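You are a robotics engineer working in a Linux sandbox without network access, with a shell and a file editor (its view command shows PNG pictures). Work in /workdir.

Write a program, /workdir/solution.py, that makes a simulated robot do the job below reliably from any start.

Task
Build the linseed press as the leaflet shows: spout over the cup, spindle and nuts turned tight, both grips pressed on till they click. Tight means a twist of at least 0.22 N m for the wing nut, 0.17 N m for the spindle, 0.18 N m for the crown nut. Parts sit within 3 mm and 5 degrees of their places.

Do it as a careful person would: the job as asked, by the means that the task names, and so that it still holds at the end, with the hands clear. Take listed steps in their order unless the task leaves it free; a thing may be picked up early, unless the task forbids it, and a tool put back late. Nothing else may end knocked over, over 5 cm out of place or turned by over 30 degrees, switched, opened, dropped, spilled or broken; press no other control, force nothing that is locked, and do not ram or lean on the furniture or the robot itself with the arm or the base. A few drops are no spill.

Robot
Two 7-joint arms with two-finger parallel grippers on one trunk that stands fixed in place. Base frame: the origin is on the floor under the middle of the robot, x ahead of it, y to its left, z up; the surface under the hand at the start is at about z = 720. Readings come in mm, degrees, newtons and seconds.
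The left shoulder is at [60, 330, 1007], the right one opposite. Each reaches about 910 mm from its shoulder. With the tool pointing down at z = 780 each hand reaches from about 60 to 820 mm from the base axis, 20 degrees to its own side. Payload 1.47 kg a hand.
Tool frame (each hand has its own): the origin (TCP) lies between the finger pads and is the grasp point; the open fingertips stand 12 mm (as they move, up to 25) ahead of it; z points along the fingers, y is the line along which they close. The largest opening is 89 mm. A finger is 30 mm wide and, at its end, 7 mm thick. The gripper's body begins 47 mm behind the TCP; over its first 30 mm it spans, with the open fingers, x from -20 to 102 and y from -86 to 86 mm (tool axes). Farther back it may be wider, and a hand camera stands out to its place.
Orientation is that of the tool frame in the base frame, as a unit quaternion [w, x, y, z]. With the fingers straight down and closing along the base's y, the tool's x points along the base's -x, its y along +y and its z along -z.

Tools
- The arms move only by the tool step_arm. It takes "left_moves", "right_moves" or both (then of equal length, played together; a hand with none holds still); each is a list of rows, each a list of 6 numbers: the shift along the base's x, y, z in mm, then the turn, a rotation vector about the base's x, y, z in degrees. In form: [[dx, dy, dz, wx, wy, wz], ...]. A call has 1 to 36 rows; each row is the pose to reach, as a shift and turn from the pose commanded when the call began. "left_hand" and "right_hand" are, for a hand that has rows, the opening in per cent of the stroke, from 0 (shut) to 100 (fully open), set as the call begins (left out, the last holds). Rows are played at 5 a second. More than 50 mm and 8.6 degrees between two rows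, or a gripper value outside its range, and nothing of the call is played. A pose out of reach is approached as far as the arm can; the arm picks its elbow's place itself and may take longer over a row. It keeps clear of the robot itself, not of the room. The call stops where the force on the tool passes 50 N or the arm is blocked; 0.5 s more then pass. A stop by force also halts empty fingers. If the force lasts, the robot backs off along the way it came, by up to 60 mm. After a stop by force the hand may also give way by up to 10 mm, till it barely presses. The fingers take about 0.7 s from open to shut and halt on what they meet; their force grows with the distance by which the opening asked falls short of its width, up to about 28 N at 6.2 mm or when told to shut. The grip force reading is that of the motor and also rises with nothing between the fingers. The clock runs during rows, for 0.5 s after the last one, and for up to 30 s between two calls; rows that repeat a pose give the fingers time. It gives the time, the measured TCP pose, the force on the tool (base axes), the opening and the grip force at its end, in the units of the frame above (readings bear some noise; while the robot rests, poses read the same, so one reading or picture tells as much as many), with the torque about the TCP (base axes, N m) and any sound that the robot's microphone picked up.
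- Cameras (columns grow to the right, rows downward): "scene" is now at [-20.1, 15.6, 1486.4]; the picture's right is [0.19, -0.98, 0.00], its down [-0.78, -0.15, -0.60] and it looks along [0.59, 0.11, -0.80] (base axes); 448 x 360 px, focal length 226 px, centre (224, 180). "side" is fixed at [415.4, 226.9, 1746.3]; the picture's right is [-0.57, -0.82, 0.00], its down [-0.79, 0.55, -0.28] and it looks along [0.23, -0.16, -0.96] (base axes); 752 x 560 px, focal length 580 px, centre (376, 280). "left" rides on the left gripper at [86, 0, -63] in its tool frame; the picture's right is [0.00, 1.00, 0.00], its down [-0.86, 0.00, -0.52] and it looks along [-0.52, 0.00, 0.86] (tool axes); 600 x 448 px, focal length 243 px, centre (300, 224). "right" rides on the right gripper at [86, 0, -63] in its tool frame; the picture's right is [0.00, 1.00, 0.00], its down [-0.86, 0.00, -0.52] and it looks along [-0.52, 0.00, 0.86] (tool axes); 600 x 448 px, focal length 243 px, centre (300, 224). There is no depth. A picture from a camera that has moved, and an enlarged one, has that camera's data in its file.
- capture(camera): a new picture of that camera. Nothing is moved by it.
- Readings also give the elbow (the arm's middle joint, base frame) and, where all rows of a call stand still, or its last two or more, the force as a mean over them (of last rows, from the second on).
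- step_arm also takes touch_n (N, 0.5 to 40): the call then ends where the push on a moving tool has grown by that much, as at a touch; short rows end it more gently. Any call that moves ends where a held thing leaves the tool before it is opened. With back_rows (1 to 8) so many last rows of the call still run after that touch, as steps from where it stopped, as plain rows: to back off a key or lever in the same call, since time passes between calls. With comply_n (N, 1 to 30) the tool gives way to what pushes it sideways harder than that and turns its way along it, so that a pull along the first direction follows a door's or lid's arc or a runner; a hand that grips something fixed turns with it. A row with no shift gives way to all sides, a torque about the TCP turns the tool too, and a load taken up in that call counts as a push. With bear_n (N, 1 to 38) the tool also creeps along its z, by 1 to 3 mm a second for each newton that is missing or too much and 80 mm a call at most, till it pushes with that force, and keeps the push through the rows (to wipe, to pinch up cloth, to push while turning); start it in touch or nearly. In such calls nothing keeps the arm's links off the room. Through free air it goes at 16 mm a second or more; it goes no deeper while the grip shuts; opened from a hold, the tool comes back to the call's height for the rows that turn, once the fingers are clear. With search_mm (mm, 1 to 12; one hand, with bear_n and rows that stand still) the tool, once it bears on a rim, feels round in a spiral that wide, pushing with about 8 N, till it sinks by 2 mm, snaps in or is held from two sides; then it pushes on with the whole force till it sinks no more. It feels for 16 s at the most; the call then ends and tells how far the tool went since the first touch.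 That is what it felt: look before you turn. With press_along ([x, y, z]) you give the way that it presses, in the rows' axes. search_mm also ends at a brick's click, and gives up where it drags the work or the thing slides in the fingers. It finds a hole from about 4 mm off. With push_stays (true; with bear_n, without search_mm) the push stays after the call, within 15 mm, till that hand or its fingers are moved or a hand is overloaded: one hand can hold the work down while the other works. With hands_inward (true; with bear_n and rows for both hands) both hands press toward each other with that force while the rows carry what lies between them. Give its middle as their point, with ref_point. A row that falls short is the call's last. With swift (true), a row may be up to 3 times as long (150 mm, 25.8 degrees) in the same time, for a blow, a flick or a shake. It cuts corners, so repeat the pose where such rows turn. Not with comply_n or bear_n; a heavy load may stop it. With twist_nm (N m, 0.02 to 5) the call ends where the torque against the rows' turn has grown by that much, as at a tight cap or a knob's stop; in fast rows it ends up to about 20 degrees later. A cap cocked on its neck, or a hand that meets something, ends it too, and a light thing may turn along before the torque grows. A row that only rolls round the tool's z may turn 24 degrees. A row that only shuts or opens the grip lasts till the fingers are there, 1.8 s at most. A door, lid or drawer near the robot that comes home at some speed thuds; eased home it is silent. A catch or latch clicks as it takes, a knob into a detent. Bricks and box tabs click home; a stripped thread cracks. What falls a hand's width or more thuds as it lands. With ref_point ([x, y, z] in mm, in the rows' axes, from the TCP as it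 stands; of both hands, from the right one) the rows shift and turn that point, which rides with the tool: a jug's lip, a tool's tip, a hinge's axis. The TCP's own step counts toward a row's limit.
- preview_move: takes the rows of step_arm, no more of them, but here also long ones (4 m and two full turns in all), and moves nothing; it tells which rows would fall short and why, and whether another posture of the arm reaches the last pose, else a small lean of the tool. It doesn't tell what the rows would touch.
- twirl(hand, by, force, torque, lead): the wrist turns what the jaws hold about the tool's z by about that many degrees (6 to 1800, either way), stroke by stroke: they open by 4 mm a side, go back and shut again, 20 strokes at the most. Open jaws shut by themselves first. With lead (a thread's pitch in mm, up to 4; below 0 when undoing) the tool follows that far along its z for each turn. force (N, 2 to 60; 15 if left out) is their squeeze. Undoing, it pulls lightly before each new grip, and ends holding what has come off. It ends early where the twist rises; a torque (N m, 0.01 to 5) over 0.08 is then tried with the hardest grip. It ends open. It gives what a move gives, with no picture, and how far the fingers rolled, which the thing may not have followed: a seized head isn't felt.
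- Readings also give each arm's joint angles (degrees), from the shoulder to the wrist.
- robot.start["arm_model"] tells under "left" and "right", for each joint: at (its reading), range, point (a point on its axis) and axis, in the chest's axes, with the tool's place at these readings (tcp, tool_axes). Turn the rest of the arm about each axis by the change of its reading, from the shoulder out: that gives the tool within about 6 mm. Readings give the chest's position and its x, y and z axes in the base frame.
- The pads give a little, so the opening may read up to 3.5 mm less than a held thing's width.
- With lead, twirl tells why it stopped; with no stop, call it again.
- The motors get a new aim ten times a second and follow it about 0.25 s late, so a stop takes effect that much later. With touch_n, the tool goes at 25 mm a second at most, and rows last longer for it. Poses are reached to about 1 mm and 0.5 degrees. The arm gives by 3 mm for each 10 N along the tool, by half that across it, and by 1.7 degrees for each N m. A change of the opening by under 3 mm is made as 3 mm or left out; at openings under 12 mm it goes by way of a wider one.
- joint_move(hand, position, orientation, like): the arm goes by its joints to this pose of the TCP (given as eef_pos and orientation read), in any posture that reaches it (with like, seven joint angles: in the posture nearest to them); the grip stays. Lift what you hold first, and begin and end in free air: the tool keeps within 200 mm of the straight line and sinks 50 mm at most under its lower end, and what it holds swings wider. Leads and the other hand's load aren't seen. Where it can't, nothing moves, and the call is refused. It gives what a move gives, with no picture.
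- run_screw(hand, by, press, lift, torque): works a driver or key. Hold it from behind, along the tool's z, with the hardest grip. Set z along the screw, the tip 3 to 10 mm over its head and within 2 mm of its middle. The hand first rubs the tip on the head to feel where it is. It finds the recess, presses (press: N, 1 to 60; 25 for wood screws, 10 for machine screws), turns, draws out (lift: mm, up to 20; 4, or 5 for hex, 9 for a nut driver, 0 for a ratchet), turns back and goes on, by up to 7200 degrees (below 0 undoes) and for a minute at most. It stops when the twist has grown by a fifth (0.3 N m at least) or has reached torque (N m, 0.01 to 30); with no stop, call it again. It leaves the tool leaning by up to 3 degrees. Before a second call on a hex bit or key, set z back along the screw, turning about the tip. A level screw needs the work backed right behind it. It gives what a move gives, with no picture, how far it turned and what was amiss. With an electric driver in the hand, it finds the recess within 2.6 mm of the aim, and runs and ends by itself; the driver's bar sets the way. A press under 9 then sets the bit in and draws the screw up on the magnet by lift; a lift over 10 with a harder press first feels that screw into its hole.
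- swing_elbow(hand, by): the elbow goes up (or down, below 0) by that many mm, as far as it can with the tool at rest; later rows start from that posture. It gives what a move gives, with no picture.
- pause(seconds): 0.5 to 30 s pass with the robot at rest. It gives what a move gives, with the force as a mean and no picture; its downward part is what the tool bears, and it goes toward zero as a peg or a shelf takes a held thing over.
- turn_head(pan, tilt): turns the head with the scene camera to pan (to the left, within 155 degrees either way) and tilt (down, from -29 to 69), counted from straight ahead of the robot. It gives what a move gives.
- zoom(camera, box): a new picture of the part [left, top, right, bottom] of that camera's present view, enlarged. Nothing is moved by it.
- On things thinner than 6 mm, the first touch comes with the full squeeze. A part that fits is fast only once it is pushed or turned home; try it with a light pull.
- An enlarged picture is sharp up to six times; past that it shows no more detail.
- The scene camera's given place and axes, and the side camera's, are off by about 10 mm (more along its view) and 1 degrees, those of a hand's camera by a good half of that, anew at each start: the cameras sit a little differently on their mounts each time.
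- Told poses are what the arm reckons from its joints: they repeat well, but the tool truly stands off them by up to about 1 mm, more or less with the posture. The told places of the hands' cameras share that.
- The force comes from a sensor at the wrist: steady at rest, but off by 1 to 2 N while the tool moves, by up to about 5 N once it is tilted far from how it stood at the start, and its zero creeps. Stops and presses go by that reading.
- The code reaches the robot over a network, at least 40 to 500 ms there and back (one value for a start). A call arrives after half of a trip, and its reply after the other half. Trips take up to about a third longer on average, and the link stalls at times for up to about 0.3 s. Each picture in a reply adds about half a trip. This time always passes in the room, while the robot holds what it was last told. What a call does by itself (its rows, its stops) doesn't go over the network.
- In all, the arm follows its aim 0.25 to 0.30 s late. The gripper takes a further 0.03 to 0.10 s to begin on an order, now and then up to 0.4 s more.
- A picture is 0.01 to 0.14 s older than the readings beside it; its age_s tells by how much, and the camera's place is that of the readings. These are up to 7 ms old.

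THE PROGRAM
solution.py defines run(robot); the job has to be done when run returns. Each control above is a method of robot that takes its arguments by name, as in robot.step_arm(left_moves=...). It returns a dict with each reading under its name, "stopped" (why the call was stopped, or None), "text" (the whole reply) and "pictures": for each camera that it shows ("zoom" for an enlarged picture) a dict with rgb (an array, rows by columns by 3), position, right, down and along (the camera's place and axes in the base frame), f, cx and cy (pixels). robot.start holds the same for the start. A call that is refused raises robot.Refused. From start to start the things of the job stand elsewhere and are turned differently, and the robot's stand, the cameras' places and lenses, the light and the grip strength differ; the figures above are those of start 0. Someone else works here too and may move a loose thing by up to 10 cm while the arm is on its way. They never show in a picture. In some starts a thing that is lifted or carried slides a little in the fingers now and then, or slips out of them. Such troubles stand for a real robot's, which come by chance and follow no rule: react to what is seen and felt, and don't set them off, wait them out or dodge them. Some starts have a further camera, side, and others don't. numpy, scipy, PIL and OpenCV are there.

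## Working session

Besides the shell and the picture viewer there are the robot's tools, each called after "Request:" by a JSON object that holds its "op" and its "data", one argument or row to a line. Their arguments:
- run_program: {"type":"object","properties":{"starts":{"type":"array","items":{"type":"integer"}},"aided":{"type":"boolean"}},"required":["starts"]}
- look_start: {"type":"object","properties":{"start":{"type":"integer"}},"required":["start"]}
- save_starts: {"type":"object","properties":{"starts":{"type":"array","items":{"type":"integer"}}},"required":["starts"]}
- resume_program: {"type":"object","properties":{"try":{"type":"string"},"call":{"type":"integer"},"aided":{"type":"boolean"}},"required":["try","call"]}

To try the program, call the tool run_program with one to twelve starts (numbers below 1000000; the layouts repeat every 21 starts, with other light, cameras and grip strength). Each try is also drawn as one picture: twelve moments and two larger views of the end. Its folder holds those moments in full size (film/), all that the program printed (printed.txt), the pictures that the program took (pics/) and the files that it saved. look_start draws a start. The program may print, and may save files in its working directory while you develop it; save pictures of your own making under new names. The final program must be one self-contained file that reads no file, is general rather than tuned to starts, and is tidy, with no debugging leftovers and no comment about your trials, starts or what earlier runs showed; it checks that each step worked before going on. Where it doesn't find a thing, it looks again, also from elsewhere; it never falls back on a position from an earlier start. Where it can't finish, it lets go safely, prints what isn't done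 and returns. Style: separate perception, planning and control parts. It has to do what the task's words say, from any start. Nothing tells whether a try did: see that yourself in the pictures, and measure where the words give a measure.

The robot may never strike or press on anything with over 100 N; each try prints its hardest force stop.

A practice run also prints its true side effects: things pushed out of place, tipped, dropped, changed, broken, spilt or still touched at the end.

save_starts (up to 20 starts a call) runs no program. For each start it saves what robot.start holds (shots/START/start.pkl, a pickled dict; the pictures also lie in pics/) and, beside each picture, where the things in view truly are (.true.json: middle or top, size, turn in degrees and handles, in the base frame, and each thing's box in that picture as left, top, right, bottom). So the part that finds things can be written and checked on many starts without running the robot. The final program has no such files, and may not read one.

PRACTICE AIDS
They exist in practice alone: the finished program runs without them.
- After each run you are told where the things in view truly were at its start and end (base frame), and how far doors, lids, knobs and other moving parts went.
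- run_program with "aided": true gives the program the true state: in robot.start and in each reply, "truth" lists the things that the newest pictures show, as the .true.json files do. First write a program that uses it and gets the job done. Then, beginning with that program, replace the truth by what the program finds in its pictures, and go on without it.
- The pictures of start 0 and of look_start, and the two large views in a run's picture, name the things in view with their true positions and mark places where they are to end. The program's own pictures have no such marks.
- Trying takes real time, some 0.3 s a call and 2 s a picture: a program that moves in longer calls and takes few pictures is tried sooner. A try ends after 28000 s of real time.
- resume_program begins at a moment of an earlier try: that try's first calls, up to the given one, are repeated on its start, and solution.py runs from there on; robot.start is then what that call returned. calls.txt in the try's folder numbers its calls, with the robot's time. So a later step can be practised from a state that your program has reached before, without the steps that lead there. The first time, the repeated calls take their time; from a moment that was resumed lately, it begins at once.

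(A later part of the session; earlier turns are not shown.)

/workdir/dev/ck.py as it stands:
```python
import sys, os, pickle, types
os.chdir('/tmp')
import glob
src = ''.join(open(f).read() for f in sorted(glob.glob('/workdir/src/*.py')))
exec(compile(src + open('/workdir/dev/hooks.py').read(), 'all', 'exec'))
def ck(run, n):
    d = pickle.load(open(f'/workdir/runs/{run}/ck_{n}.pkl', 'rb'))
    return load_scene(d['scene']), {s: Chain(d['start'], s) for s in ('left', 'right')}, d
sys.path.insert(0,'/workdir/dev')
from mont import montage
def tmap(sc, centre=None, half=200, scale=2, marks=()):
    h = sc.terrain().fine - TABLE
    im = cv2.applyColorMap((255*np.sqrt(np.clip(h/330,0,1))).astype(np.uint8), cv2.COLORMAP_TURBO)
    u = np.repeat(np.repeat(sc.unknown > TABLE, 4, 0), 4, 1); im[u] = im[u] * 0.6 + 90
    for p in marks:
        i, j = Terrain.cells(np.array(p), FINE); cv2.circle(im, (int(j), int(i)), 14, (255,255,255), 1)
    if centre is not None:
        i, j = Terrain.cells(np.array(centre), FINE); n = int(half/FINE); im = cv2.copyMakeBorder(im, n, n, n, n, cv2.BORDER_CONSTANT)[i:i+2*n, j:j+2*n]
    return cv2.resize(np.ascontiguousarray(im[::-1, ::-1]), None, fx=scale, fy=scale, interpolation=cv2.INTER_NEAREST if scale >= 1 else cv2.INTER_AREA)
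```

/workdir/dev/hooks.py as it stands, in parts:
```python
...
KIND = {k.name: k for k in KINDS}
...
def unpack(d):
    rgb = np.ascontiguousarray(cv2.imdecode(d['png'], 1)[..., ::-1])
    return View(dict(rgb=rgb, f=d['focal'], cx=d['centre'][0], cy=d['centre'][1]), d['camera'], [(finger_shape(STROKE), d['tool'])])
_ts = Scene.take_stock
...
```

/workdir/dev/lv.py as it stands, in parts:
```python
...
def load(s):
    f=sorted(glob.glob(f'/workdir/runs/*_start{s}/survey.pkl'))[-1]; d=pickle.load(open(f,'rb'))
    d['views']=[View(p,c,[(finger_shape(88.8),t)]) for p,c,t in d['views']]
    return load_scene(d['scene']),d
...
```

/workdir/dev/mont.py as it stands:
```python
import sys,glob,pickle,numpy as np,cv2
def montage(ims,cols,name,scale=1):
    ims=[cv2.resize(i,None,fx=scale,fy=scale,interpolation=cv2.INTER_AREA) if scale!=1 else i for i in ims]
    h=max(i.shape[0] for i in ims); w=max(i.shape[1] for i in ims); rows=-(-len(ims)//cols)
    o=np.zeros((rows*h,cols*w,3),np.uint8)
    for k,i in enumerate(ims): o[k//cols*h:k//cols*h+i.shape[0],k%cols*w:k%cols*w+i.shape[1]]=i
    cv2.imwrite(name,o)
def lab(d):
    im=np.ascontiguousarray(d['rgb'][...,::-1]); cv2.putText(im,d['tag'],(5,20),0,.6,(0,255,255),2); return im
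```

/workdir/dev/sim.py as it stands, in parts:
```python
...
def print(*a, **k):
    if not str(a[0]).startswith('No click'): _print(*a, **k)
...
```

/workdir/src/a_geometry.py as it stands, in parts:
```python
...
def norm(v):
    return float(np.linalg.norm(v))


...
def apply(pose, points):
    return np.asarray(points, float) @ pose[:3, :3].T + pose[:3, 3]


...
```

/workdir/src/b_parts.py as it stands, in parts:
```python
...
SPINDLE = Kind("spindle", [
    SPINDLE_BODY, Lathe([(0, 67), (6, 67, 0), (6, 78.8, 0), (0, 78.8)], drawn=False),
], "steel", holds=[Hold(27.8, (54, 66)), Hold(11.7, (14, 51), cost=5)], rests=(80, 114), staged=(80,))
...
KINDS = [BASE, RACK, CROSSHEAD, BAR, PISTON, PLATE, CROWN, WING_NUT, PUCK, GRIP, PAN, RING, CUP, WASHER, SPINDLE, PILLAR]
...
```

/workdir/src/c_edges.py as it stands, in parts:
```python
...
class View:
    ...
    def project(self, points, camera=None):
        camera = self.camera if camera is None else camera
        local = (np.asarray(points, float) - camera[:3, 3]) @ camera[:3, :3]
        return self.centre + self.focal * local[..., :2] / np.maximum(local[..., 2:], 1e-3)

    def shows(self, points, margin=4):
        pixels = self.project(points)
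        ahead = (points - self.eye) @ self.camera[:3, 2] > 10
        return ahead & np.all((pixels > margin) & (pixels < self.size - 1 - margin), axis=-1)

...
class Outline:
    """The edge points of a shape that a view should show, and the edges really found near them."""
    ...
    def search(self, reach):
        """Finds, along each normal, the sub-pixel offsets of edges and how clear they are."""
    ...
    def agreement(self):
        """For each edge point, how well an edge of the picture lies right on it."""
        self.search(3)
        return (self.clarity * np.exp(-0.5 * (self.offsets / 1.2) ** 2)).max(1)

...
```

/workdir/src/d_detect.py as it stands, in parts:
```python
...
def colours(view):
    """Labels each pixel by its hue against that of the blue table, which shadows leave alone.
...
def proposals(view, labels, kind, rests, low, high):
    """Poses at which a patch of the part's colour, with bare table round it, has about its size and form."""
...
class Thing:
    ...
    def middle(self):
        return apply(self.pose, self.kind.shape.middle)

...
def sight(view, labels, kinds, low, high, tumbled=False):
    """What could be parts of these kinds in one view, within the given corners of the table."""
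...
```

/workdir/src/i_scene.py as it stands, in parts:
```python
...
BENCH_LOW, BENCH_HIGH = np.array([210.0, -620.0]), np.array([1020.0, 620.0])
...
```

Request:
{"op": "run_program", "data": {
  "starts": [28,30,13,42,43,44,45,46,47,48,49,50],
  "aided": true
}}

```text
start 28: the program ran to its end; ended at 30 s after 46 calls; force stops 0; side effects: none; picture: runs/039_start28/film.png
truly, at the start (base frame, mm): press base middle [575.0, 43.0, 811.0], turned -88.0 degrees; catch cup middle [405.0, -20.0, 736.0], turned 126.0 degrees; drip pan middle [778.0, 198.0, 729.0], turned 21.0 degrees; drain plate middle [564.0, 205.0, 726.0], turned -153.0 degrees; cage ring middle [523.0, 313.0, 731.0], turned -63.0 degrees; cage ring middle [409.0, 405.0, 731.0], turned 179.0 degrees; cage ring middle [640.0, 278.0, 731.0], turned 99.0 degrees; linseed puck middle [750.0, 23.0, 732.0], turned -18.0 degrees; press piston middle [505.0, -182.0, 738.0], turned 74.0 degrees; crosshead middle [371.0, -272.0, 732.0], turned 103.0 degrees; pillar middle [747.0, -68.0, 794.0], turned -99.0 degrees; thick washer middle [433.0, 66.0, 723.0], turned 179.0 degrees; pillar middle [727.0, -187.0, 794.0], turned -100.0 degrees; thick washer middle [474.0, -108.0, 723.0], turned -27.0 degrees; turning bar middle [597.0, -208.0, 734.0], turned 95.0 degrees; wing nut middle [724.0, -258.0, 730.0], turned 44.0 degrees
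truly, at the end (base frame, mm): press base middle [575.0, 43.0, 811.0], turned -88.0 degrees; catch cup middle [405.0, -20.0, 736.0], turned 126.0 degrees; drip pan middle [778.0, 198.0, 729.0], turned 21.0 degrees; drain plate middle [564.0, 205.0, 726.0], turned -153.0 degrees; cage ring middle [523.0, 313.0, 731.0], turned -63.0 degrees; cage ring middle [409.0, 405.0, 731.0], turned 179.0 degrees; cage ring middle [640.0, 278.0, 731.0], turned 99.0 degrees; linseed puck middle [750.0, 23.0, 732.0], turned -18.0 degrees; press piston middle [505.0, -182.0, 738.0], turned 74.0 degrees; crosshead middle [371.0, -272.0, 732.0], turned 103.0 degrees; pillar middle [747.0, -68.0, 794.0], turned -99.0 degrees; thick washer middle [433.0, 66.0, 723.0], turned 179.0 degrees; pillar middle [727.0, -187.0, 794.0], turned -100.0 degrees; thick washer middle [474.0, -108.0, 723.0], turned -27.0 degrees; turning bar middle [597.0, -208.0, 734.0], turned 95.0 degrees; wing nut middle [724.0, -258.0, 730.0], turned 44.0 degrees
{}
done 0 calls 46 cpu 16 wall 92 []

start 30: the program ran to its end; ended at 36 s after 46 calls; force stops 0; side effects: none; picture: runs/039_start30/film.png
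truly, at the start (base frame, mm): press base middle [587.0, 45.0, 811.0], turned -90.0 degrees; catch cup middle [585.0, 199.0, 736.0], turned -116.0 degrees; drip pan middle [755.0, 230.0, 729.0], turned -41.0 degrees; drain plate middle [517.0, 275.0, 726.0], turned -5.0 degrees; cage ring middle [661.0, 412.0, 731.0], turned 70.0 degrees; cage ring middle [378.0, 370.0, 731.0], turned 55.0 degrees; cage ring middle [762.0, 408.0, 731.0], turned -123.0 degrees; linseed puck middle [617.0, 293.0, 732.0], turned -39.0 degrees; press piston middle [720.0, 27.0, 738.0], turned -134.0 degrees; crosshead middle [651.0, -191.0, 732.0], turned -81.0 degrees; pillar middle [733.0, -137.0, 794.0], turned -81.0 degrees; thick washer middle [747.0, -75.0, 723.0], turned -157.0 degrees; pillar middle [751.0, -255.0, 794.0], turned -81.0 degrees; thick washer middle [354.0, -317.0, 723.0], turned 148.0 degrees; turning bar middle [783.0, 41.0, 734.0], turned -90.0 degrees; wing nut middle [464.0, -125.0, 730.0], turned -105.0 degrees
truly, at the end (base frame, mm): press base middle [587.0, 45.0, 811.0], turned -90.0 degrees; catch cup middle [585.0, 199.0, 736.0], turned -116.0 degrees; drip pan middle [755.0, 230.0, 729.0], turned -41.0 degrees; drain plate middle [517.0, 275.0, 726.0], turned -5.0 degrees; cage ring middle [661.0, 412.0, 731.0], turned 70.0 degrees; cage ring middle [378.0, 370.0, 731.0], turned 55.0 degrees; cage ring middle [762.0, 408.0, 731.0], turned -123.0 degrees; linseed puck middle [617.0, 293.0, 732.0], turned -39.0 degrees; press piston middle [720.0, 27.0, 738.0], turned -134.0 degrees; crosshead middle [651.0, -191.0, 732.0], turned -81.0 degrees; pillar middle [733.0, -137.0, 794.0], turned -81.0 degrees; thick washer middle [747.0, -75.0, 723.0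], turned -157.0 degrees; pillar middle [751.0, -255.0, 794.0], turned -81.0 degrees; thick washer middle [354.0, -317.0, 723.0], turned 148.0 degrees; turning bar middle [783.0, 41.0, 734.0], turned -90.0 degrees; wing nut middle [464.0, -125.0, 730.0], turned -105.0 degrees
{}
done 0 calls 46 cpu 17 wall 95 []

start 13: the program ran to its end; ended at 35 s after 46 calls; force stops 0; side effects: none; picture: runs/039_start13/film.png
truly, at the start (base frame, mm): press base middle [587.0, -55.0, 811.0], turned -90.0 degrees; catch cup middle [526.0, 297.0, 736.0], turned -5.0 degrees; drip pan middle [756.0, 49.0, 729.0], turned -11.0 degrees; drain plate middle [750.0, 329.0, 726.0], turned -3.0 degrees; cage ring middle [457.0, 58.0, 731.0], turned 84.0 degrees; cage ring middle [577.0, 126.0, 731.0], turned -138.0 degrees; cage ring middle [661.0, 261.0, 731.0], turned 160.0 degrees; linseed puck middle [766.0, 234.0, 732.0], turned -5.0 degrees; press piston middle [427.0, -31.0, 738.0], turned -119.0 degrees; crosshead middle [623.0, -253.0, 732.0], turned -75.0 degrees; pillar middle [727.0, -210.0, 794.0], turned -90.0 degrees; thick washer middle [454.0, -276.0, 723.0], turned 80.0 degrees; pillar middle [727.0, -330.0, 794.0], turned -90.0 degrees; thick washer middle [373.0, -381.0, 723.0], turned 140.0 degrees; turning bar middle [838.0, -135.0, 734.0], turned 177.0 degrees; wing nut middle [718.0, -148.0, 730.0], turned -107.0 degrees
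truly, at the end (base frame, mm): press base middle [587.0, -55.0, 811.0], turned -90.0 degrees; catch cup middle [526.0, 297.0, 736.0], turned -5.0 degrees; drip pan middle [756.0, 49.0, 729.0], turned -11.0 degrees; drain plate middle [750.0, 329.0, 726.0], turned -3.0 degrees; cage ring middle [457.0, 58.0, 731.0], turned 84.0 degrees; cage ring middle [577.0, 126.0, 731.0], turned -138.0 degrees; cage ring middle [661.0, 261.0, 731.0], turned 160.0 degrees; linseed puck middle [766.0, 234.0, 732.0], turned -5.0 degrees; press piston middle [427.0, -31.0, 738.0], turned -119.0 degrees; crosshead middle [623.0, -253.0, 732.0], turned -75.0 degrees; pillar middle [727.0, -210.0, 794.0], turned -90.0 degrees; thick washer middle [454.0, -276.0, 723.0], turned 80.0 degrees; pillar middle [727.0, -330.0, 794.0], turned -90.0 degrees; thick washer middle [373.0, -381.0, 723.0], turned 140.0 degrees; turning bar middle [838.0, -135.0, 734.0], turned 177.0 degrees; wing nut middle [718.0, -148.0, 730.0], turned -107.0 degrees
{}
done 0 calls 46 cpu 17 wall 93 []

start 42: the program ran to its end; ended at 36 s after 46 calls; force stops 0; side effects: none; picture: runs/039_start42/film.png
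truly, at the start (base frame, mm): press base middle [603.0, 36.0, 811.0], turned -90.0 degrees; catch cup middle [486.0, 421.0, 736.0], turned 159.0 degrees; drip pan middle [717.0, 445.0, 729.0], turned 99.0 degrees; drain plate middle [526.0, 345.0, 726.0], turned 82.0 degrees; cage ring middle [651.0, 297.0, 731.0], turned -98.0 degrees; cage ring middle [774.0, 85.0, 731.0], turned -46.0 degrees; cage ring middle [766.0, 173.0, 731.0], turned -89.0 degrees; linseed puck middle [771.0, -1.0, 732.0], turned -164.0 degrees; press piston middle [819.0, -68.0, 738.0], turned 173.0 degrees; crosshead middle [665.0, -178.0, 732.0], turned -90.0 degrees; pillar middle [727.0, -110.0, 794.0], turned -90.0 degrees; thick washer middle [463.0, -198.0, 723.0], turned 54.0 degrees; pillar middle [727.0, -230.0, 794.0], turned -90.0 degrees; thick washer middle [485.0, -60.0, 723.0], turned 74.0 degrees; turning bar middle [377.0, 82.0, 734.0], turned 39.0 degrees; wing nut middle [422.0, -39.0, 730.0], turned 55.0 degrees
truly, at the end (base frame, mm): press base middle [603.0, 36.0, 811.0], turned -90.0 degrees; catch cup middle [486.0, 421.0, 736.0], turned 159.0 degrees; drip pan middle [717.0, 445.0, 729.0], turned 99.0 degrees; drain plate middle [526.0, 345.0, 726.0], turned 82.0 degrees; cage ring middle [651.0, 297.0, 731.0], turned -98.0 degrees; cage ring middle [774.0, 85.0, 731.0], turned -46.0 degrees; cage ring middle [766.0, 173.0, 731.0], turned -89.0 degrees; linseed puck middle [771.0, -1.0, 732.0], turned -164.0 degrees; press piston middle [819.0, -68.0, 738.0], turned 173.0 degrees; crosshead middle [665.0, -178.0, 732.0], turned -90.0 degrees; pillar middle [727.0, -110.0, 794.0], turned -90.0 degrees; thick washer middle [463.0, -198.0, 723.0], turned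 54.0 degrees; pillar middle [727.0, -230.0, 794.0], turned -90.0 degrees; thick washer middle [485.0, -60.0, 723.0], turned 74.0 degrees; turning bar middle [377.0, 82.0, 734.0], turned 39.0 degrees; wing nut middle [422.0, -39.0, 730.0], turned 55.0 degrees
{}
done 0 calls 46 cpu 17 wall 93 []

start 43: the program ran to its end; ended at 29 s after 46 calls; force stops 0; side effects: none; picture: runs/039_start43/film.png
truly, at the start (base frame, mm): press base middle [537.0, 45.0, 811.0], turned -90.0 degrees; catch cup middle [362.0, 160.0, 736.0], turned 12.0 degrees; drip pan middle [708.0, 242.0, 729.0], turned -80.0 degrees; drain plate middle [320.0, 56.0, 726.0], turned 164.0 degrees; cage ring middle [298.0, 271.0, 731.0], turned -78.0 degrees; cage ring middle [535.0, 227.0, 731.0], turned 134.0 degrees; cage ring middle [468.0, 320.0, 731.0], turned -9.0 degrees; linseed puck middle [774.0, -48.0, 732.0], turned -65.0 degrees; press piston middle [755.0, -270.0, 738.0], turned 156.0 degrees; crosshead middle [678.0, 50.0, 732.0], turned 102.0 degrees; pillar middle [685.0, -83.0, 794.0], turned -92.0 degrees; thick washer middle [516.0, -193.0, 723.0], turned -180.0 degrees; pillar middle [681.0, -203.0, 794.0], turned -92.0 degrees; thick washer middle [363.0, -100.0, 723.0], turned 84.0 degrees; turning bar middle [588.0, -163.0, 734.0], turned 75.0 degrees; wing nut middle [371.0, -248.0, 730.0], turned -30.0 degrees
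truly, at the end (base frame, mm): press base middle [537.0, 45.0, 811.0], turned -90.0 degrees; catch cup middle [362.0, 160.0, 736.0], turned 12.0 degrees; drip pan middle [708.0, 242.0, 729.0], turned -80.0 degrees; drain plate middle [320.0, 56.0, 726.0], turned 164.0 degrees; cage ring middle [298.0, 271.0, 731.0], turned -78.0 degrees; cage ring middle [535.0, 227.0, 731.0], turned 134.0 degrees; cage ring middle [468.0, 320.0, 731.0], turned -9.0 degrees; linseed puck middle [774.0, -48.0, 732.0], turned -65.0 degrees; press piston middle [755.0, -270.0, 738.0], turned 156.0 degrees; crosshead middle [678.0, 50.0, 732.0], turned 102.0 degrees; pillar middle [685.0, -83.0, 794.0], turned -92.0 degrees; thick washer middle [516.0, -193.0, 723.0], turned -180.0 degrees; pillar middle [681.0, -203.0, 794.0], turned -92.0 degrees; thick washer middle [363.0, -100.0, 723.0], turned 84.0 degrees; turning bar middle [588.0, -163.0, 734.0], turned 75.0 degrees; wing nut middle [371.0, -248.0, 730.0], turned -30.0 degrees
{}
done 0 calls 46 cpu 15 wall 68 []

start 44: the program ran to its end; ended at 29 s after 46 calls; force stops 0; side effects: none; picture: runs/039_start44/film.png
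truly, at the start (base frame, mm): press base middle [620.0, 23.0, 811.0], turned -88.0 degrees; catch cup middle [397.0, -22.0, 736.0], turned 139.0 degrees; drip pan middle [575.0, 204.0, 729.0], turned -125.0 degrees; drain plate middle [509.0, 385.0, 726.0], turned 171.0 degrees; cage ring middle [724.0, 203.0, 731.0], turned 148.0 degrees; cage ring middle [618.0, 345.0, 731.0], turned 165.0 degrees; cage ring middle [440.0, 156.0, 731.0], turned 53.0 degrees; linseed puck middle [771.0, 0.0, 732.0], turned 88.0 degrees; press piston middle [532.0, -167.0, 738.0], turned -97.0 degrees; crosshead middle [616.0, -233.0, 732.0], turned -95.0 degrees; pillar middle [709.0, -139.0, 794.0], turned -89.0 degrees; thick washer middle [519.0, -260.0, 723.0], turned -101.0 degrees; pillar middle [711.0, -259.0, 794.0], turned -89.0 degrees; thick washer middle [427.0, -154.0, 723.0], turned -87.0 degrees; turning bar middle [867.0, -228.0, 734.0], turned -160.0 degrees; wing nut middle [306.0, -128.0, 730.0], turned -34.0 degrees
truly, at the end (base frame, mm): press base middle [620.0, 23.0, 811.0], turned -88.0 degrees; catch cup middle [397.0, -22.0, 736.0], turned 139.0 degrees; drip pan middle [575.0, 204.0, 729.0], turned -125.0 degrees; drain plate middle [509.0, 385.0, 726.0], turned 171.0 degrees; cage ring middle [724.0, 203.0, 731.0], turned 148.0 degrees; cage ring middle [618.0, 345.0, 731.0], turned 165.0 degrees; cage ring middle [440.0, 156.0, 731.0], turned 53.0 degrees; linseed puck middle [771.0, 0.0, 732.0], turned 88.0 degrees; press piston middle [532.0, -167.0, 738.0], turned -97.0 degrees; crosshead middle [616.0, -233.0, 732.0], turned -95.0 degrees; pillar middle [709.0, -139.0, 794.0], turned -89.0 degrees; thick washer middle [519.0, -260.0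, 723.0], turned -101.0 degrees; pillar middle [711.0, -259.0, 794.0], turned -89.0 degrees; thick washer middle [427.0, -154.0, 723.0], turned -87.0 degrees; turning bar middle [867.0, -228.0, 734.0], turned -160.0 degrees; wing nut middle [306.0, -128.0, 730.0], turned -34.0 degrees
{}
done 0 calls 46 cpu 15 wall 67 []

start 45: the program ran to its end; ended at 28 s after 46 calls; force stops 0; side effects: none; picture: runs/039_start45/film.png
truly, at the start (base frame, mm): press base middle [601.0, -106.0, 811.0], turned -91.0 degrees; catch cup middle [565.0, 248.0, 736.0], turned -87.0 degrees; drip pan middle [750.0, 67.0, 729.0], turned -71.0 degrees; drain plate middle [507.0, 154.0, 726.0], turned 6.0 degrees; cage ring middle [414.0, 137.0, 731.0], turned -124.0 degrees; cage ring middle [762.0, -37.0, 731.0], turned -95.0 degrees; cage ring middle [669.0, 189.0, 731.0], turned -43.0 degrees; linseed puck middle [789.0, -156.0, 732.0], turned -167.0 degrees; press piston middle [438.0, -42.0, 738.0], turned -46.0 degrees; crosshead middle [649.0, -323.0, 732.0], turned -88.0 degrees; pillar middle [734.0, -272.0, 794.0], turned -94.0 degrees; thick washer middle [370.0, -429.0, 723.0], turned -92.0 degrees; pillar middle [727.0, -392.0, 794.0], turned -94.0 degrees; thick washer middle [519.0, -239.0, 723.0], turned 6.0 degrees; turning bar middle [533.0, -323.0, 734.0], turned -168.0 degrees; wing nut middle [419.0, -130.0, 730.0], turned -98.0 degrees
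truly, at the end (base frame, mm): press base middle [601.0, -106.0, 811.0], turned -91.0 degrees; catch cup middle [565.0, 248.0, 736.0], turned -87.0 degrees; drip pan middle [750.0, 67.0, 729.0], turned -71.0 degrees; drain plate middle [507.0, 154.0, 726.0], turned 6.0 degrees; cage ring middle [414.0, 137.0, 731.0], turned -124.0 degrees; cage ring middle [762.0, -37.0, 731.0], turned -95.0 degrees; cage ring middle [669.0, 189.0, 731.0], turned -43.0 degrees; linseed puck middle [789.0, -156.0, 732.0], turned -167.0 degrees; press piston middle [438.0, -42.0, 738.0], turned -46.0 degrees; crosshead middle [649.0, -323.0, 732.0], turned -88.0 degrees; pillar middle [734.0, -272.0, 794.0], turned -94.0 degrees; thick washer middle [370.0, -429.0, 723.0], turned -92.0 degrees; pillar middle [727.0, -392.0, 794.0], turned -94.0 degrees; thick washer middle [519.0, -239.0, 723.0], turned 6.0 degrees; turning bar middle [533.0, -323.0, 734.0], turned -168.0 degrees; wing nut middle [419.0, -130.0, 730.0], turned -98.0 degrees
{}
done 0 calls 46 cpu 15 wall 61 []

start 46: the program ran to its end; ended at 40 s after 46 calls; force stops 0; side effects: none; picture: runs/039_start46/film.png
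truly, at the start (base frame, mm): press base middle [537.0, -55.0, 811.0], turned -90.0 degrees; catch cup middle [335.0, 260.0, 736.0], turned -119.0 degrees; drip pan middle [701.0, 10.0, 729.0], turned 96.0 degrees; drain plate middle [252.0, 193.0, 726.0], turned -63.0 degrees; cage ring middle [463.0, 167.0, 731.0], turned 78.0 degrees; cage ring middle [340.0, 108.0, 731.0], turned -49.0 degrees; cage ring middle [639.0, 122.0, 731.0], turned -72.0 degrees; linseed puck middle [728.0, 188.0, 732.0], turned 170.0 degrees; press piston middle [398.0, -70.0, 738.0], turned 136.0 degrees; crosshead middle [354.0, -199.0, 732.0], turned -104.0 degrees; pillar middle [684.0, -221.0, 794.0], turned -93.0 degrees; thick washer middle [536.0, -338.0, 723.0], turned -82.0 degrees; pillar middle [677.0, -341.0, 794.0], turned -93.0 degrees; thick washer middle [686.0, -88.0, 723.0], turned -127.0 degrees; turning bar middle [477.0, -246.0, 734.0], turned 30.0 degrees; wing nut middle [418.0, -321.0, 730.0], turned 12.0 degrees
truly, at the end (base frame, mm): press base middle [537.0, -55.0, 811.0], turned -90.0 degrees; catch cup middle [335.0, 260.0, 736.0], turned -119.0 degrees; drip pan middle [701.0, 10.0, 729.0], turned 96.0 degrees; drain plate middle [252.0, 193.0, 726.0], turned -63.0 degrees; cage ring middle [463.0, 167.0, 731.0], turned 78.0 degrees; cage ring middle [340.0, 108.0, 731.0], turned -49.0 degrees; cage ring middle [639.0, 122.0, 731.0], turned -72.0 degrees; linseed puck middle [728.0, 188.0, 732.0], turned 170.0 degrees; press piston middle [398.0, -70.0, 738.0], turned 136.0 degrees; crosshead middle [354.0, -199.0, 732.0], turned -104.0 degrees; pillar middle [684.0, -221.0, 794.0], turned -93.0 degrees; thick washer middle [536.0, -338.0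, 723.0], turned -82.0 degrees; pillar middle [677.0, -341.0, 794.0], turned -93.0 degrees; thick washer middle [686.0, -88.0, 723.0], turned -127.0 degrees; turning bar middle [477.0, -246.0, 734.0], turned 30.0 degrees; wing nut middle [418.0, -321.0, 730.0], turned 12.0 degrees
{}
done 0 calls 46 cpu 16 wall 93 []

start 47: the program ran to its end; ended at 48 s after 46 calls; force stops 0; side effects: none; picture: runs/039_start47/film.png
truly, at the start (base frame, mm): press base middle [569.0, 43.0, 811.0], turned -91.0 degrees; catch cup middle [450.0, 272.0, 736.0], turned -147.0 degrees; drip pan middle [741.0, 189.0, 729.0], turned 174.0 degrees; drain plate middle [700.0, 390.0, 726.0], turned -176.0 degrees; cage ring middle [326.0, 230.0, 731.0], turned 92.0 degrees; cage ring middle [614.0, 244.0, 731.0], turned 67.0 degrees; cage ring middle [665.0, 467.0, 731.0], turned 167.0 degrees; linseed puck middle [517.0, 191.0, 732.0], turned 81.0 degrees; press piston middle [379.0, -215.0, 738.0], turned 125.0 degrees; crosshead middle [594.0, -212.0, 732.0], turned -50.0 degrees; pillar middle [710.0, -129.0, 794.0], turned -82.0 degrees; thick washer middle [648.0, -107.0, 723.0], turned 63.0 degrees; pillar middle [727.0, -247.0, 794.0], turned -82.0 degrees; thick washer middle [447.0, -99.0, 723.0], turned 20.0 degrees; turning bar middle [451.0, 26.0, 734.0], turned 90.0 degrees; wing nut middle [459.0, -199.0, 730.0], turned 141.0 degrees
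truly, at the end (base frame, mm): press base middle [569.0, 43.0, 811.0], turned -91.0 degrees; catch cup middle [450.0, 272.0, 736.0], turned -147.0 degrees; drip pan middle [741.0, 189.0, 729.0], turned 174.0 degrees; drain plate middle [700.0, 390.0, 726.0], turned -176.0 degrees; cage ring middle [326.0, 230.0, 731.0], turned 92.0 degrees; cage ring middle [614.0, 244.0, 731.0], turned 67.0 degrees; cage ring middle [665.0, 467.0, 731.0], turned 167.0 degrees; linseed puck middle [517.0, 191.0, 732.0], turned 81.0 degrees; press piston middle [379.0, -215.0, 738.0], turned 125.0 degrees; crosshead middle [594.0, -212.0, 732.0], turned -50.0 degrees; pillar middle [710.0, -129.0, 794.0], turned -82.0 degrees; thick washer middle [648.0, -107.0, 723.0], turned 63.0 degrees; pillar middle [727.0, -247.0, 794.0], turned -82.0 degrees; thick washer middle [447.0, -99.0, 723.0], turned 20.0 degrees; turning bar middle [451.0, 26.0, 734.0], turned 90.0 degrees; wing nut middle [459.0, -199.0, 730.0], turned 141.0 degrees
{}
done 0 calls 46 cpu 15 wall 94 []

start 48: the program ran to its end; ended at 30 s after 46 calls; force stops 0; side effects: none; picture: runs/039_start48/film.png
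truly, at the start (base frame, mm): press base middle [600.0, -39.0, 811.0], turned -93.0 degrees; catch cup middle [568.0, 198.0, 736.0], turned 138.0 degrees; drip pan middle [757.0, 150.0, 729.0], turned 30.0 degrees; drain plate middle [492.0, 274.0, 726.0], turned 106.0 degrees; cage ring middle [411.0, 326.0, 731.0], turned -64.0 degrees; cage ring middle [684.0, 305.0, 731.0], turned -79.0 degrees; cage ring middle [786.0, -26.0, 731.0], turned 25.0 degrees; linseed puck middle [713.0, -193.0, 732.0], turned 2.0 degrees; press piston middle [502.0, -328.0, 738.0], turned -14.0 degrees; crosshead middle [916.0, -244.0, 732.0], turned 112.0 degrees; pillar middle [648.0, -193.0, 794.0], turned -91.0 degrees; thick washer middle [565.0, -374.0, 723.0], turned -154.0 degrees; pillar middle [645.0, -313.0, 794.0], turned -91.0 degrees; thick washer middle [477.0, -58.0, 723.0], turned 97.0 degrees; turning bar middle [579.0, -262.0, 734.0], turned -84.0 degrees; wing nut middle [364.0, -40.0, 730.0], turned -142.0 degrees
truly, at the end (base frame, mm): press base middle [600.0, -39.0, 811.0], turned -93.0 degrees; catch cup middle [568.0, 198.0, 736.0], turned 138.0 degrees; drip pan middle [757.0, 150.0, 729.0], turned 30.0 degrees; drain plate middle [492.0, 274.0, 726.0], turned 106.0 degrees; cage ring middle [411.0, 326.0, 731.0], turned -64.0 degrees; cage ring middle [684.0, 305.0, 731.0], turned -79.0 degrees; cage ring middle [786.0, -26.0, 731.0], turned 25.0 degrees; linseed puck middle [713.0, -193.0, 732.0], turned 2.0 degrees; press piston middle [502.0, -328.0, 738.0], turned -14.0 degrees; crosshead middle [916.0, -244.0, 732.0], turned 112.0 degrees; pillar middle [648.0, -193.0, 794.0], turned -91.0 degrees; thick washer middle [565.0, -374.0,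 723.0], turned -154.0 degrees; pillar middle [645.0, -313.0, 794.0], turned -91.0 degrees; thick washer middle [477.0, -58.0, 723.0], turned 97.0 degrees; turning bar middle [579.0, -262.0, 734.0], turned -84.0 degrees; wing nut middle [364.0, -40.0, 730.0], turned -142.0 degrees
{}
done 0 calls 46 cpu 15 wall 67 []

start 49: the program ran to its end; ended at 42 s after 46 calls; force stops 0; side effects: none; picture: runs/039_start49/film.png
truly, at the start (base frame, mm): press base middle [575.0, 43.0, 811.0], turned -88.0 degrees; catch cup middle [405.0, -20.0, 736.0], turned 126.0 degrees; drip pan middle [778.0, 198.0, 729.0], turned 21.0 degrees; drain plate middle [564.0, 205.0, 726.0], turned -153.0 degrees; cage ring middle [523.0, 313.0, 731.0], turned -63.0 degrees; cage ring middle [409.0, 405.0, 731.0], turned 179.0 degrees; cage ring middle [640.0, 278.0, 731.0], turned 99.0 degrees; linseed puck middle [750.0, 23.0, 732.0], turned -18.0 degrees; press piston middle [505.0, -182.0, 738.0], turned 74.0 degrees; crosshead middle [371.0, -272.0, 732.0], turned 103.0 degrees; pillar middle [747.0, -68.0, 794.0], turned -99.0 degrees; thick washer middle [433.0, 66.0, 723.0], turned 179.0 degrees; pillar middle [727.0, -187.0, 794.0], turned -100.0 degrees; thick washer middle [474.0, -108.0, 723.0], turned -27.0 degrees; turning bar middle [597.0, -208.0, 734.0], turned 95.0 degrees; wing nut middle [724.0, -258.0, 730.0], turned 44.0 degrees
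truly, at the end (base frame, mm): press base middle [575.0, 43.0, 811.0], turned -88.0 degrees; catch cup middle [405.0, -20.0, 736.0], turned 126.0 degrees; drip pan middle [778.0, 198.0, 729.0], turned 21.0 degrees; drain plate middle [564.0, 205.0, 726.0], turned -153.0 degrees; cage ring middle [523.0, 313.0, 731.0], turned -63.0 degrees; cage ring middle [409.0, 405.0, 731.0], turned 179.0 degrees; cage ring middle [640.0, 278.0, 731.0], turned 99.0 degrees; linseed puck middle [750.0, 23.0, 732.0], turned -18.0 degrees; press piston middle [505.0, -182.0, 738.0], turned 74.0 degrees; crosshead middle [371.0, -272.0, 732.0], turned 103.0 degrees; pillar middle [747.0, -68.0, 794.0], turned -99.0 degrees; thick washer middle [433.0, 66.0, 723.0], turned 179.0 degrees; pillar middle [727.0, -187.0, 794.0], turned -100.0 degrees; thick washer middle [474.0, -108.0, 723.0], turned -27.0 degrees; turning bar middle [597.0, -208.0, 734.0], turned 95.0 degrees; wing nut middle [724.0, -258.0, 730.0], turned 44.0 degrees
{}
done 0 calls 46 cpu 15 wall 88 []

start 50: the program ran to its end; ended at 55 s after 46 calls; force stops 0; side effects: none; picture: runs/039_start50/film.png
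truly, at the start (base frame, mm): press base middle [545.0, 106.0, 811.0], turned -89.0 degrees; catch cup middle [683.0, 338.0, 736.0], turned 6.0 degrees; drip pan middle [720.0, 233.0, 729.0], turned 105.0 degrees; drain plate middle [311.0, 102.0, 726.0], turned 12.0 degrees; cage ring middle [697.0, 96.0, 731.0], turned -9.0 degrees; cage ring middle [450.0, 305.0, 731.0], turned 102.0 degrees; cage ring middle [575.0, 337.0, 731.0], turned 102.0 degrees; linseed puck middle [533.0, 432.0, 732.0], turned 25.0 degrees; press piston middle [731.0, 2.0, 738.0], turned 97.0 degrees; crosshead middle [749.0, -175.0, 732.0], turned 88.0 degrees; pillar middle [677.0, -110.0, 794.0], turned -90.0 degrees; thick washer middle [354.0, -209.0, 723.0], turned -84.0 degrees; pillar middle [677.0, -230.0, 794.0], turned -90.0 degrees; thick washer middle [324.0, -90.0, 723.0], turned 164.0 degrees; turning bar middle [547.0, -144.0, 734.0], turned -85.0 degrees; wing nut middle [607.0, -78.0, 730.0], turned 113.0 degrees
truly, at the end (base frame, mm): press base middle [545.0, 106.0, 811.0], turned -89.0 degrees; catch cup middle [683.0, 338.0, 736.0], turned 6.0 degrees; drip pan middle [720.0, 233.0, 729.0], turned 105.0 degrees; drain plate middle [311.0, 102.0, 726.0], turned 12.0 degrees; cage ring middle [697.0, 96.0, 731.0], turned -9.0 degrees; cage ring middle [450.0, 305.0, 731.0], turned 102.0 degrees; cage ring middle [575.0, 337.0, 731.0], turned 102.0 degrees; linseed puck middle [533.0, 432.0, 732.0], turned 25.0 degrees; press piston middle [731.0, 2.0, 738.0], turned 97.0 degrees; crosshead middle [749.0, -175.0, 732.0], turned 88.0 degrees; pillar middle [677.0, -110.0, 794.0], turned -90.0 degrees; thick washer middle [354.0, -209.0, 723.0], turned -84.0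 degrees; pillar middle [677.0, -230.0, 794.0], turned -90.0 degrees; thick washer middle [324.0, -90.0, 723.0], turned 164.0 degrees; turning bar middle [547.0, -144.0, 734.0], turned -85.0 degrees; wing nut middle [607.0, -78.0, 730.0], turned 113.0 degrees
{}
done 0 calls 46 cpu 15 wall 81 []
```

```bash
cd /workdir; cat > dev/pics.py <<'E'
exec(open('/workdir/dev/ck.py').read())
def survey_views(run, n=46):
    d = pickle.load(open(f'/workdir/runs/{run}/stock_{n}.pkl', 'rb'))
    w = f'/workdir/runs/{run}/whole_{n}.pkl'
    return [unpack(v) for v in d['views']], [unpack(v) for v in pickle.load(open(w, 'rb'))] if os.path.exists(w) else None, d
PAL = np.array([(120,60,0),(230,160,90),(200,200,200),(0,160,0),(0,220,255),(40,90,170),(255,0,255),(255,255,255),(0,0,0)], np.uint8)
def show(views, f='/tmp/m.png', w=370):
    rows = [np.hstack([cv2.resize(im, (w, int(w*.746)), interpolation=cv2.INTER_AREA) for im in ims]) for vs in views for ims in ([v.rgb[..., ::-1] for v in vs], [PAL[colours(v)] for v in vs])]
    cv2.imwrite(f, np.vstack(rows))
E
sed -i "s/cx=d\['centre'\]\[0\], cy=d\['centre'\]\[1\]/cx=d['centre'][0] + .5, cy=d['centre'][1] + .5/" dev/hooks.py
cat > /tmp/a.py <<'E'
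exec(open('/workdir/dev/pics.py').read())
print(sorted({t['name'] for t in survey_views('039_start28')[2]['truth'].values()}))
ims=[]
for run in ['039_start28','039_start49','039_start30','039_start13','039_start44','039_start47']:
    sharp, whole, d = survey_views(run)
    t=[t for t in d['truth'].values() if 'spindle' in t['name'] or 'screw' in t['name']][0]; c=np.array(t['centre'],float)
    row=[]
    for v in sharp:
        if v.shows(c[None],30)[0]:
            lab=colours(v); ts=sight(v,lab,[SPINDLE],c[:2]-70,c[:2]+70)
            pr=proposals(v,lab,SPINDLE,(80,),c[:2]-70,c[:2]+70)
            p=v.project(c).astype(int); im=np.ascontiguousarray(v.rgb[...,::-1]); im2=im.copy()
            good=[x for x in ts if norm(x.middle-c)<15]
            for x in good[:1]:
                o=Outline(v,SPINDLE.shape,x.pose)
                for q,s in zip(o.pixels,o.agreement()): cv2.circle(im2,tuple(q.round().astype(int)),1,(0,255,0) if s>.5 else (0,0,255),-1)
            cr=lambda a: cv2.getRectSubPix(a,(200,200),tuple(map(float,p)))
            print(run,c,[round(x.score,2) for x in good],[round(m,2) for m,_ in pr[:2]])
            ims.append(np.vstack([cr(im),cr(im2),cr(PAL[lab])]))
cv2.imwrite('/tmp/m.png',np.hstack(ims[:8]))
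E
python3 /tmp/a.py
```

```text
['cage ring', 'catch cup', 'crosshead', 'drain plate', 'drip pan', 'linseed puck', 'pillar', 'press base', 'press piston', 'thick washer', 'turning bar', 'wing nut']Traceback (most recent call last):
  File "/tmp/a.py", line 6, in <module>
    t=[t for t in d['truth'].values() if 'spindle' in t['name'] or 'screw' in t['name']][0]; c=np.array(t['centre'],float)
      ~~~~~~~~~~~~~~~~~~~~~~~~~~~~~~~~~~~~~~~~~~~~~~~~~~~~~~~~~~~~~~~~~~~~~~~~~~~~~~~~~~^^^
IndexError: list index out of range
```

View /tmp/m.png

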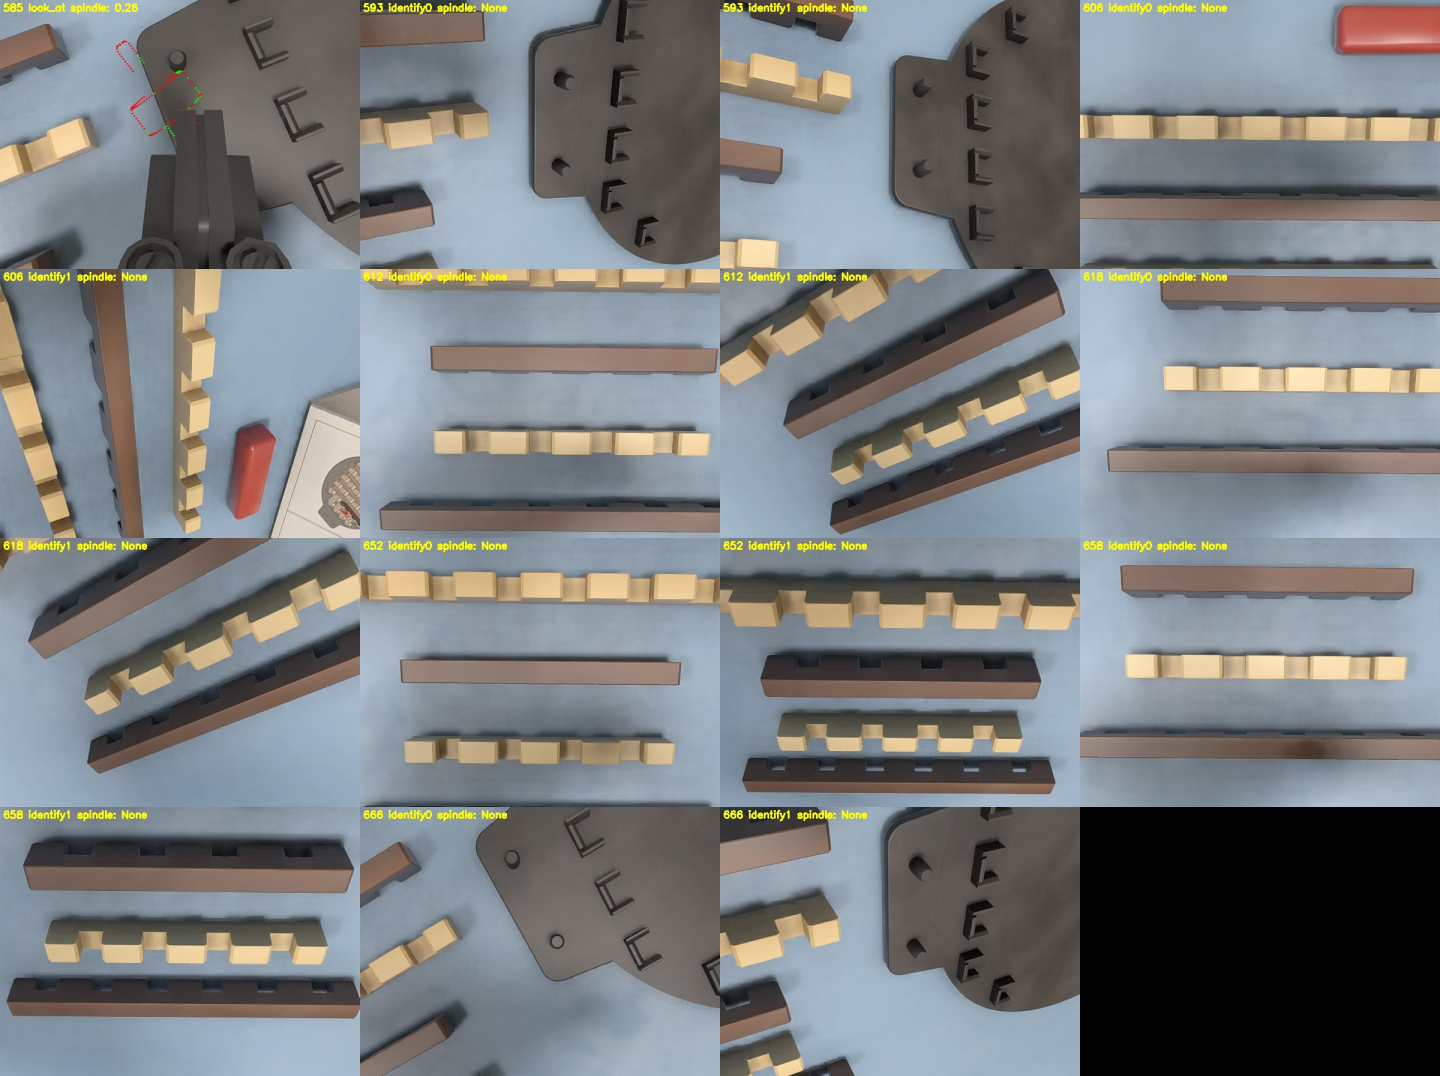

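```bash
cd /workdir; cat > dev/refs.py <<'E'
exec(open('/workdir/dev/pics.py').read())
R={}
for p in sorted(glob.glob('/workdir/runs/0[23]*_start*/printed.txt')):
    run=os.path.dirname(p); n=int(run.split('start')[1])%21
    m=re.search(r'done (\d+)',open(p).read())
    cks=sorted(glob.glob(run+'/ck_*.pkl'),key=lambda f:int(f.split('_')[-1][:-4]))
    if not m or not cks: continue
    d=pickle.load(open(cks[0],'rb'))
    if d['scene']['built'] or len(d['scene']['loose'])<21: continue
    if n not in R or int(m[1])>=R[n][0]: R[n]=(int(m[1]),[('base',d['scene']['base'])]+[(k,p) for k,p,s in d['scene']['loose']],run)
pickle.dump({n:v[1] for n,v in R.items()},open('/workdir/dev/refs.pkl','wb'))
print({n:v[0] for n,v in sorted(R.items())})
rel=np.array([np.append(apply(p,KIND[k].shape.middle)[:2],apply(p,KIND[k].shape.middle)[:2]-v[1][0][1][:2,3]) for v in R.values() for k,p in v[1][1:]])
print(np.percentile(rel,[0,1,5,95,99,100],axis=0).round(), np.percentile(np.linalg.norm(rel[:,2:],axis=1),[50,90,95,99,100]))
E
python3 dev/refs.py; sed -i "s/^print(sorted.*/REF=pickle.load(open('\/workdir\/dev\/refs.pkl','rb'))/; s/^    t=\[t for t in d.*/    c=[apply(p,SPINDLE.shape.middle) for k,p in REF[int(run.split('start')[1])%21] if k=='spindle'][0]/" /tmp/a.py; python3 /tmp/a.py
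```

```text
{0: 20, 1: 20, 2: 19, 3: 20, 4: 20, 5: 20, 6: 10, 7: 20, 8: 10, 9: 12, 10: 20, 11: 1, 12: 1, 13: 0, 14: 0, 15: 0, 16: 0, 17: 0, 18: 0, 19: 0}
[[ 251. -457. -345. -360.]
 [ 302. -399. -308. -327.]
 [ 352. -336. -257. -289.]
 [ 803.  345.  198.  354.]
 [ 892.  420.  285.  415.]
 [ 921.  468.  340.  441.]] [252.95 369.7  400.76 433.93 480.06]
039_start28 [ 676.71 -139.94  732.24] [0.43] [0.23, 0.21]
039_start49 [ 676.71 -139.94  732.24] [] [0.27]
039_start30 [ 580.28 -238.51  732.33] [0.8] [0.7]
039_start30 [ 580.28 -238.51  732.33] [0.67] [0.64]
039_start13 [ 511.75 -306.82  732.14] [0.61] [0.49, 0.35]
039_start13 [ 511.75 -306.82  732.14] [0.69] [0.61, 0.44]
039_start44 [ 902.43 -133.9   732.24] [0.73] [0.68]
039_start47 [ 436.95 -146.43  732.24] [0.73] [0.64, 0.49]
```

View /tmp/m.png

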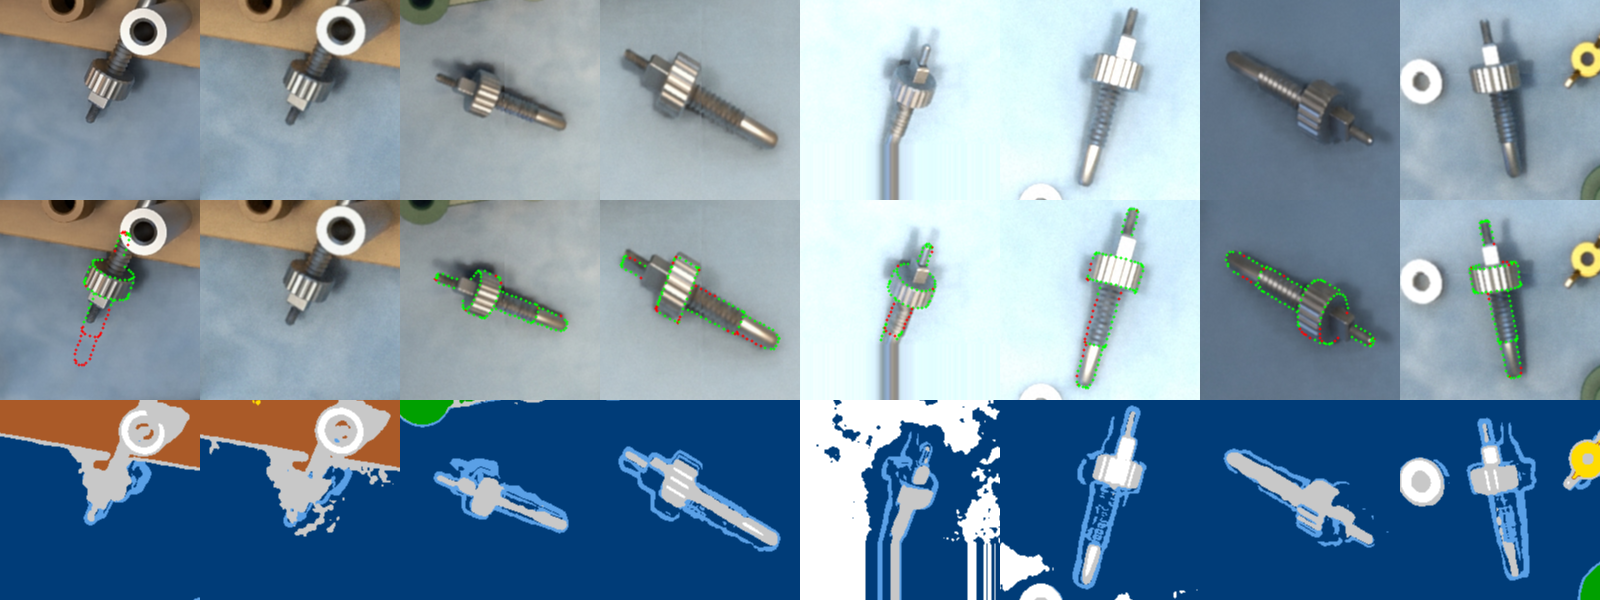

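```bash
cd /workdir; cat > dev/cands.py <<'E'
exec(open('/workdir/dev/pics.py').read())
REF=pickle.load(open('/workdir/dev/refs.pkl','rb'))
for run in sys.argv[1].split(','):
    run='039_start'+run if '_' not in run else run
    sharp, whole, d = survey_views(run); ref=REF[int(run.split('start')[1])%21]; base=ref[0][1][:2,3]
    C=[t for v in sharp for t in sight(v,colours(v),KINDS,BENCH_LOW,BENCH_HIGH)]
    mids=[(k,apply(p,KIND[k].shape.middle)) for k,p in ref]
    out=[]
    for kind in KINDS[:-1]:
        tr=[max([t.score for t in C if t.kind is kind and norm((t.middle-m)[:2])<10],default=0) for k,m in mids if k==kind.name]
        fl=[t for t in C if t.kind is kind and all(norm((t.middle-m)[:2])>KIND[k].shape.radius for k,m in mids)]
        f=max(fl,key=lambda t:t.score,default=None)
        if min(tr)<.62 or (f and f.score>min(tr)-.12): out.append(f"{kind.name} {min(tr):.2f}" + (f" vs {f.score:.2f}@{norm(f.middle[:2]-base):.0f}" if f else ''))
    print(run[4:],'; '.join(out),flush=True)
E
export OMP_NUM_THREADS=1; (python3 dev/cands.py 28,30,13,42,43,44 > /tmp/o1 & python3 dev/cands.py 45,46,47,48,49,50 > /tmp/o2; wait); cat /tmp/o1 /tmp/o2
```

```text
start28 spindle 0.51 vs 0.53@599
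start30 
start13 
start42 
start43 
start44 
start45 wing nut 0.62 vs 0.46@787
start46 
start47 
start48 
start49 spindle 0.00 vs 0.48@432
start50 
```

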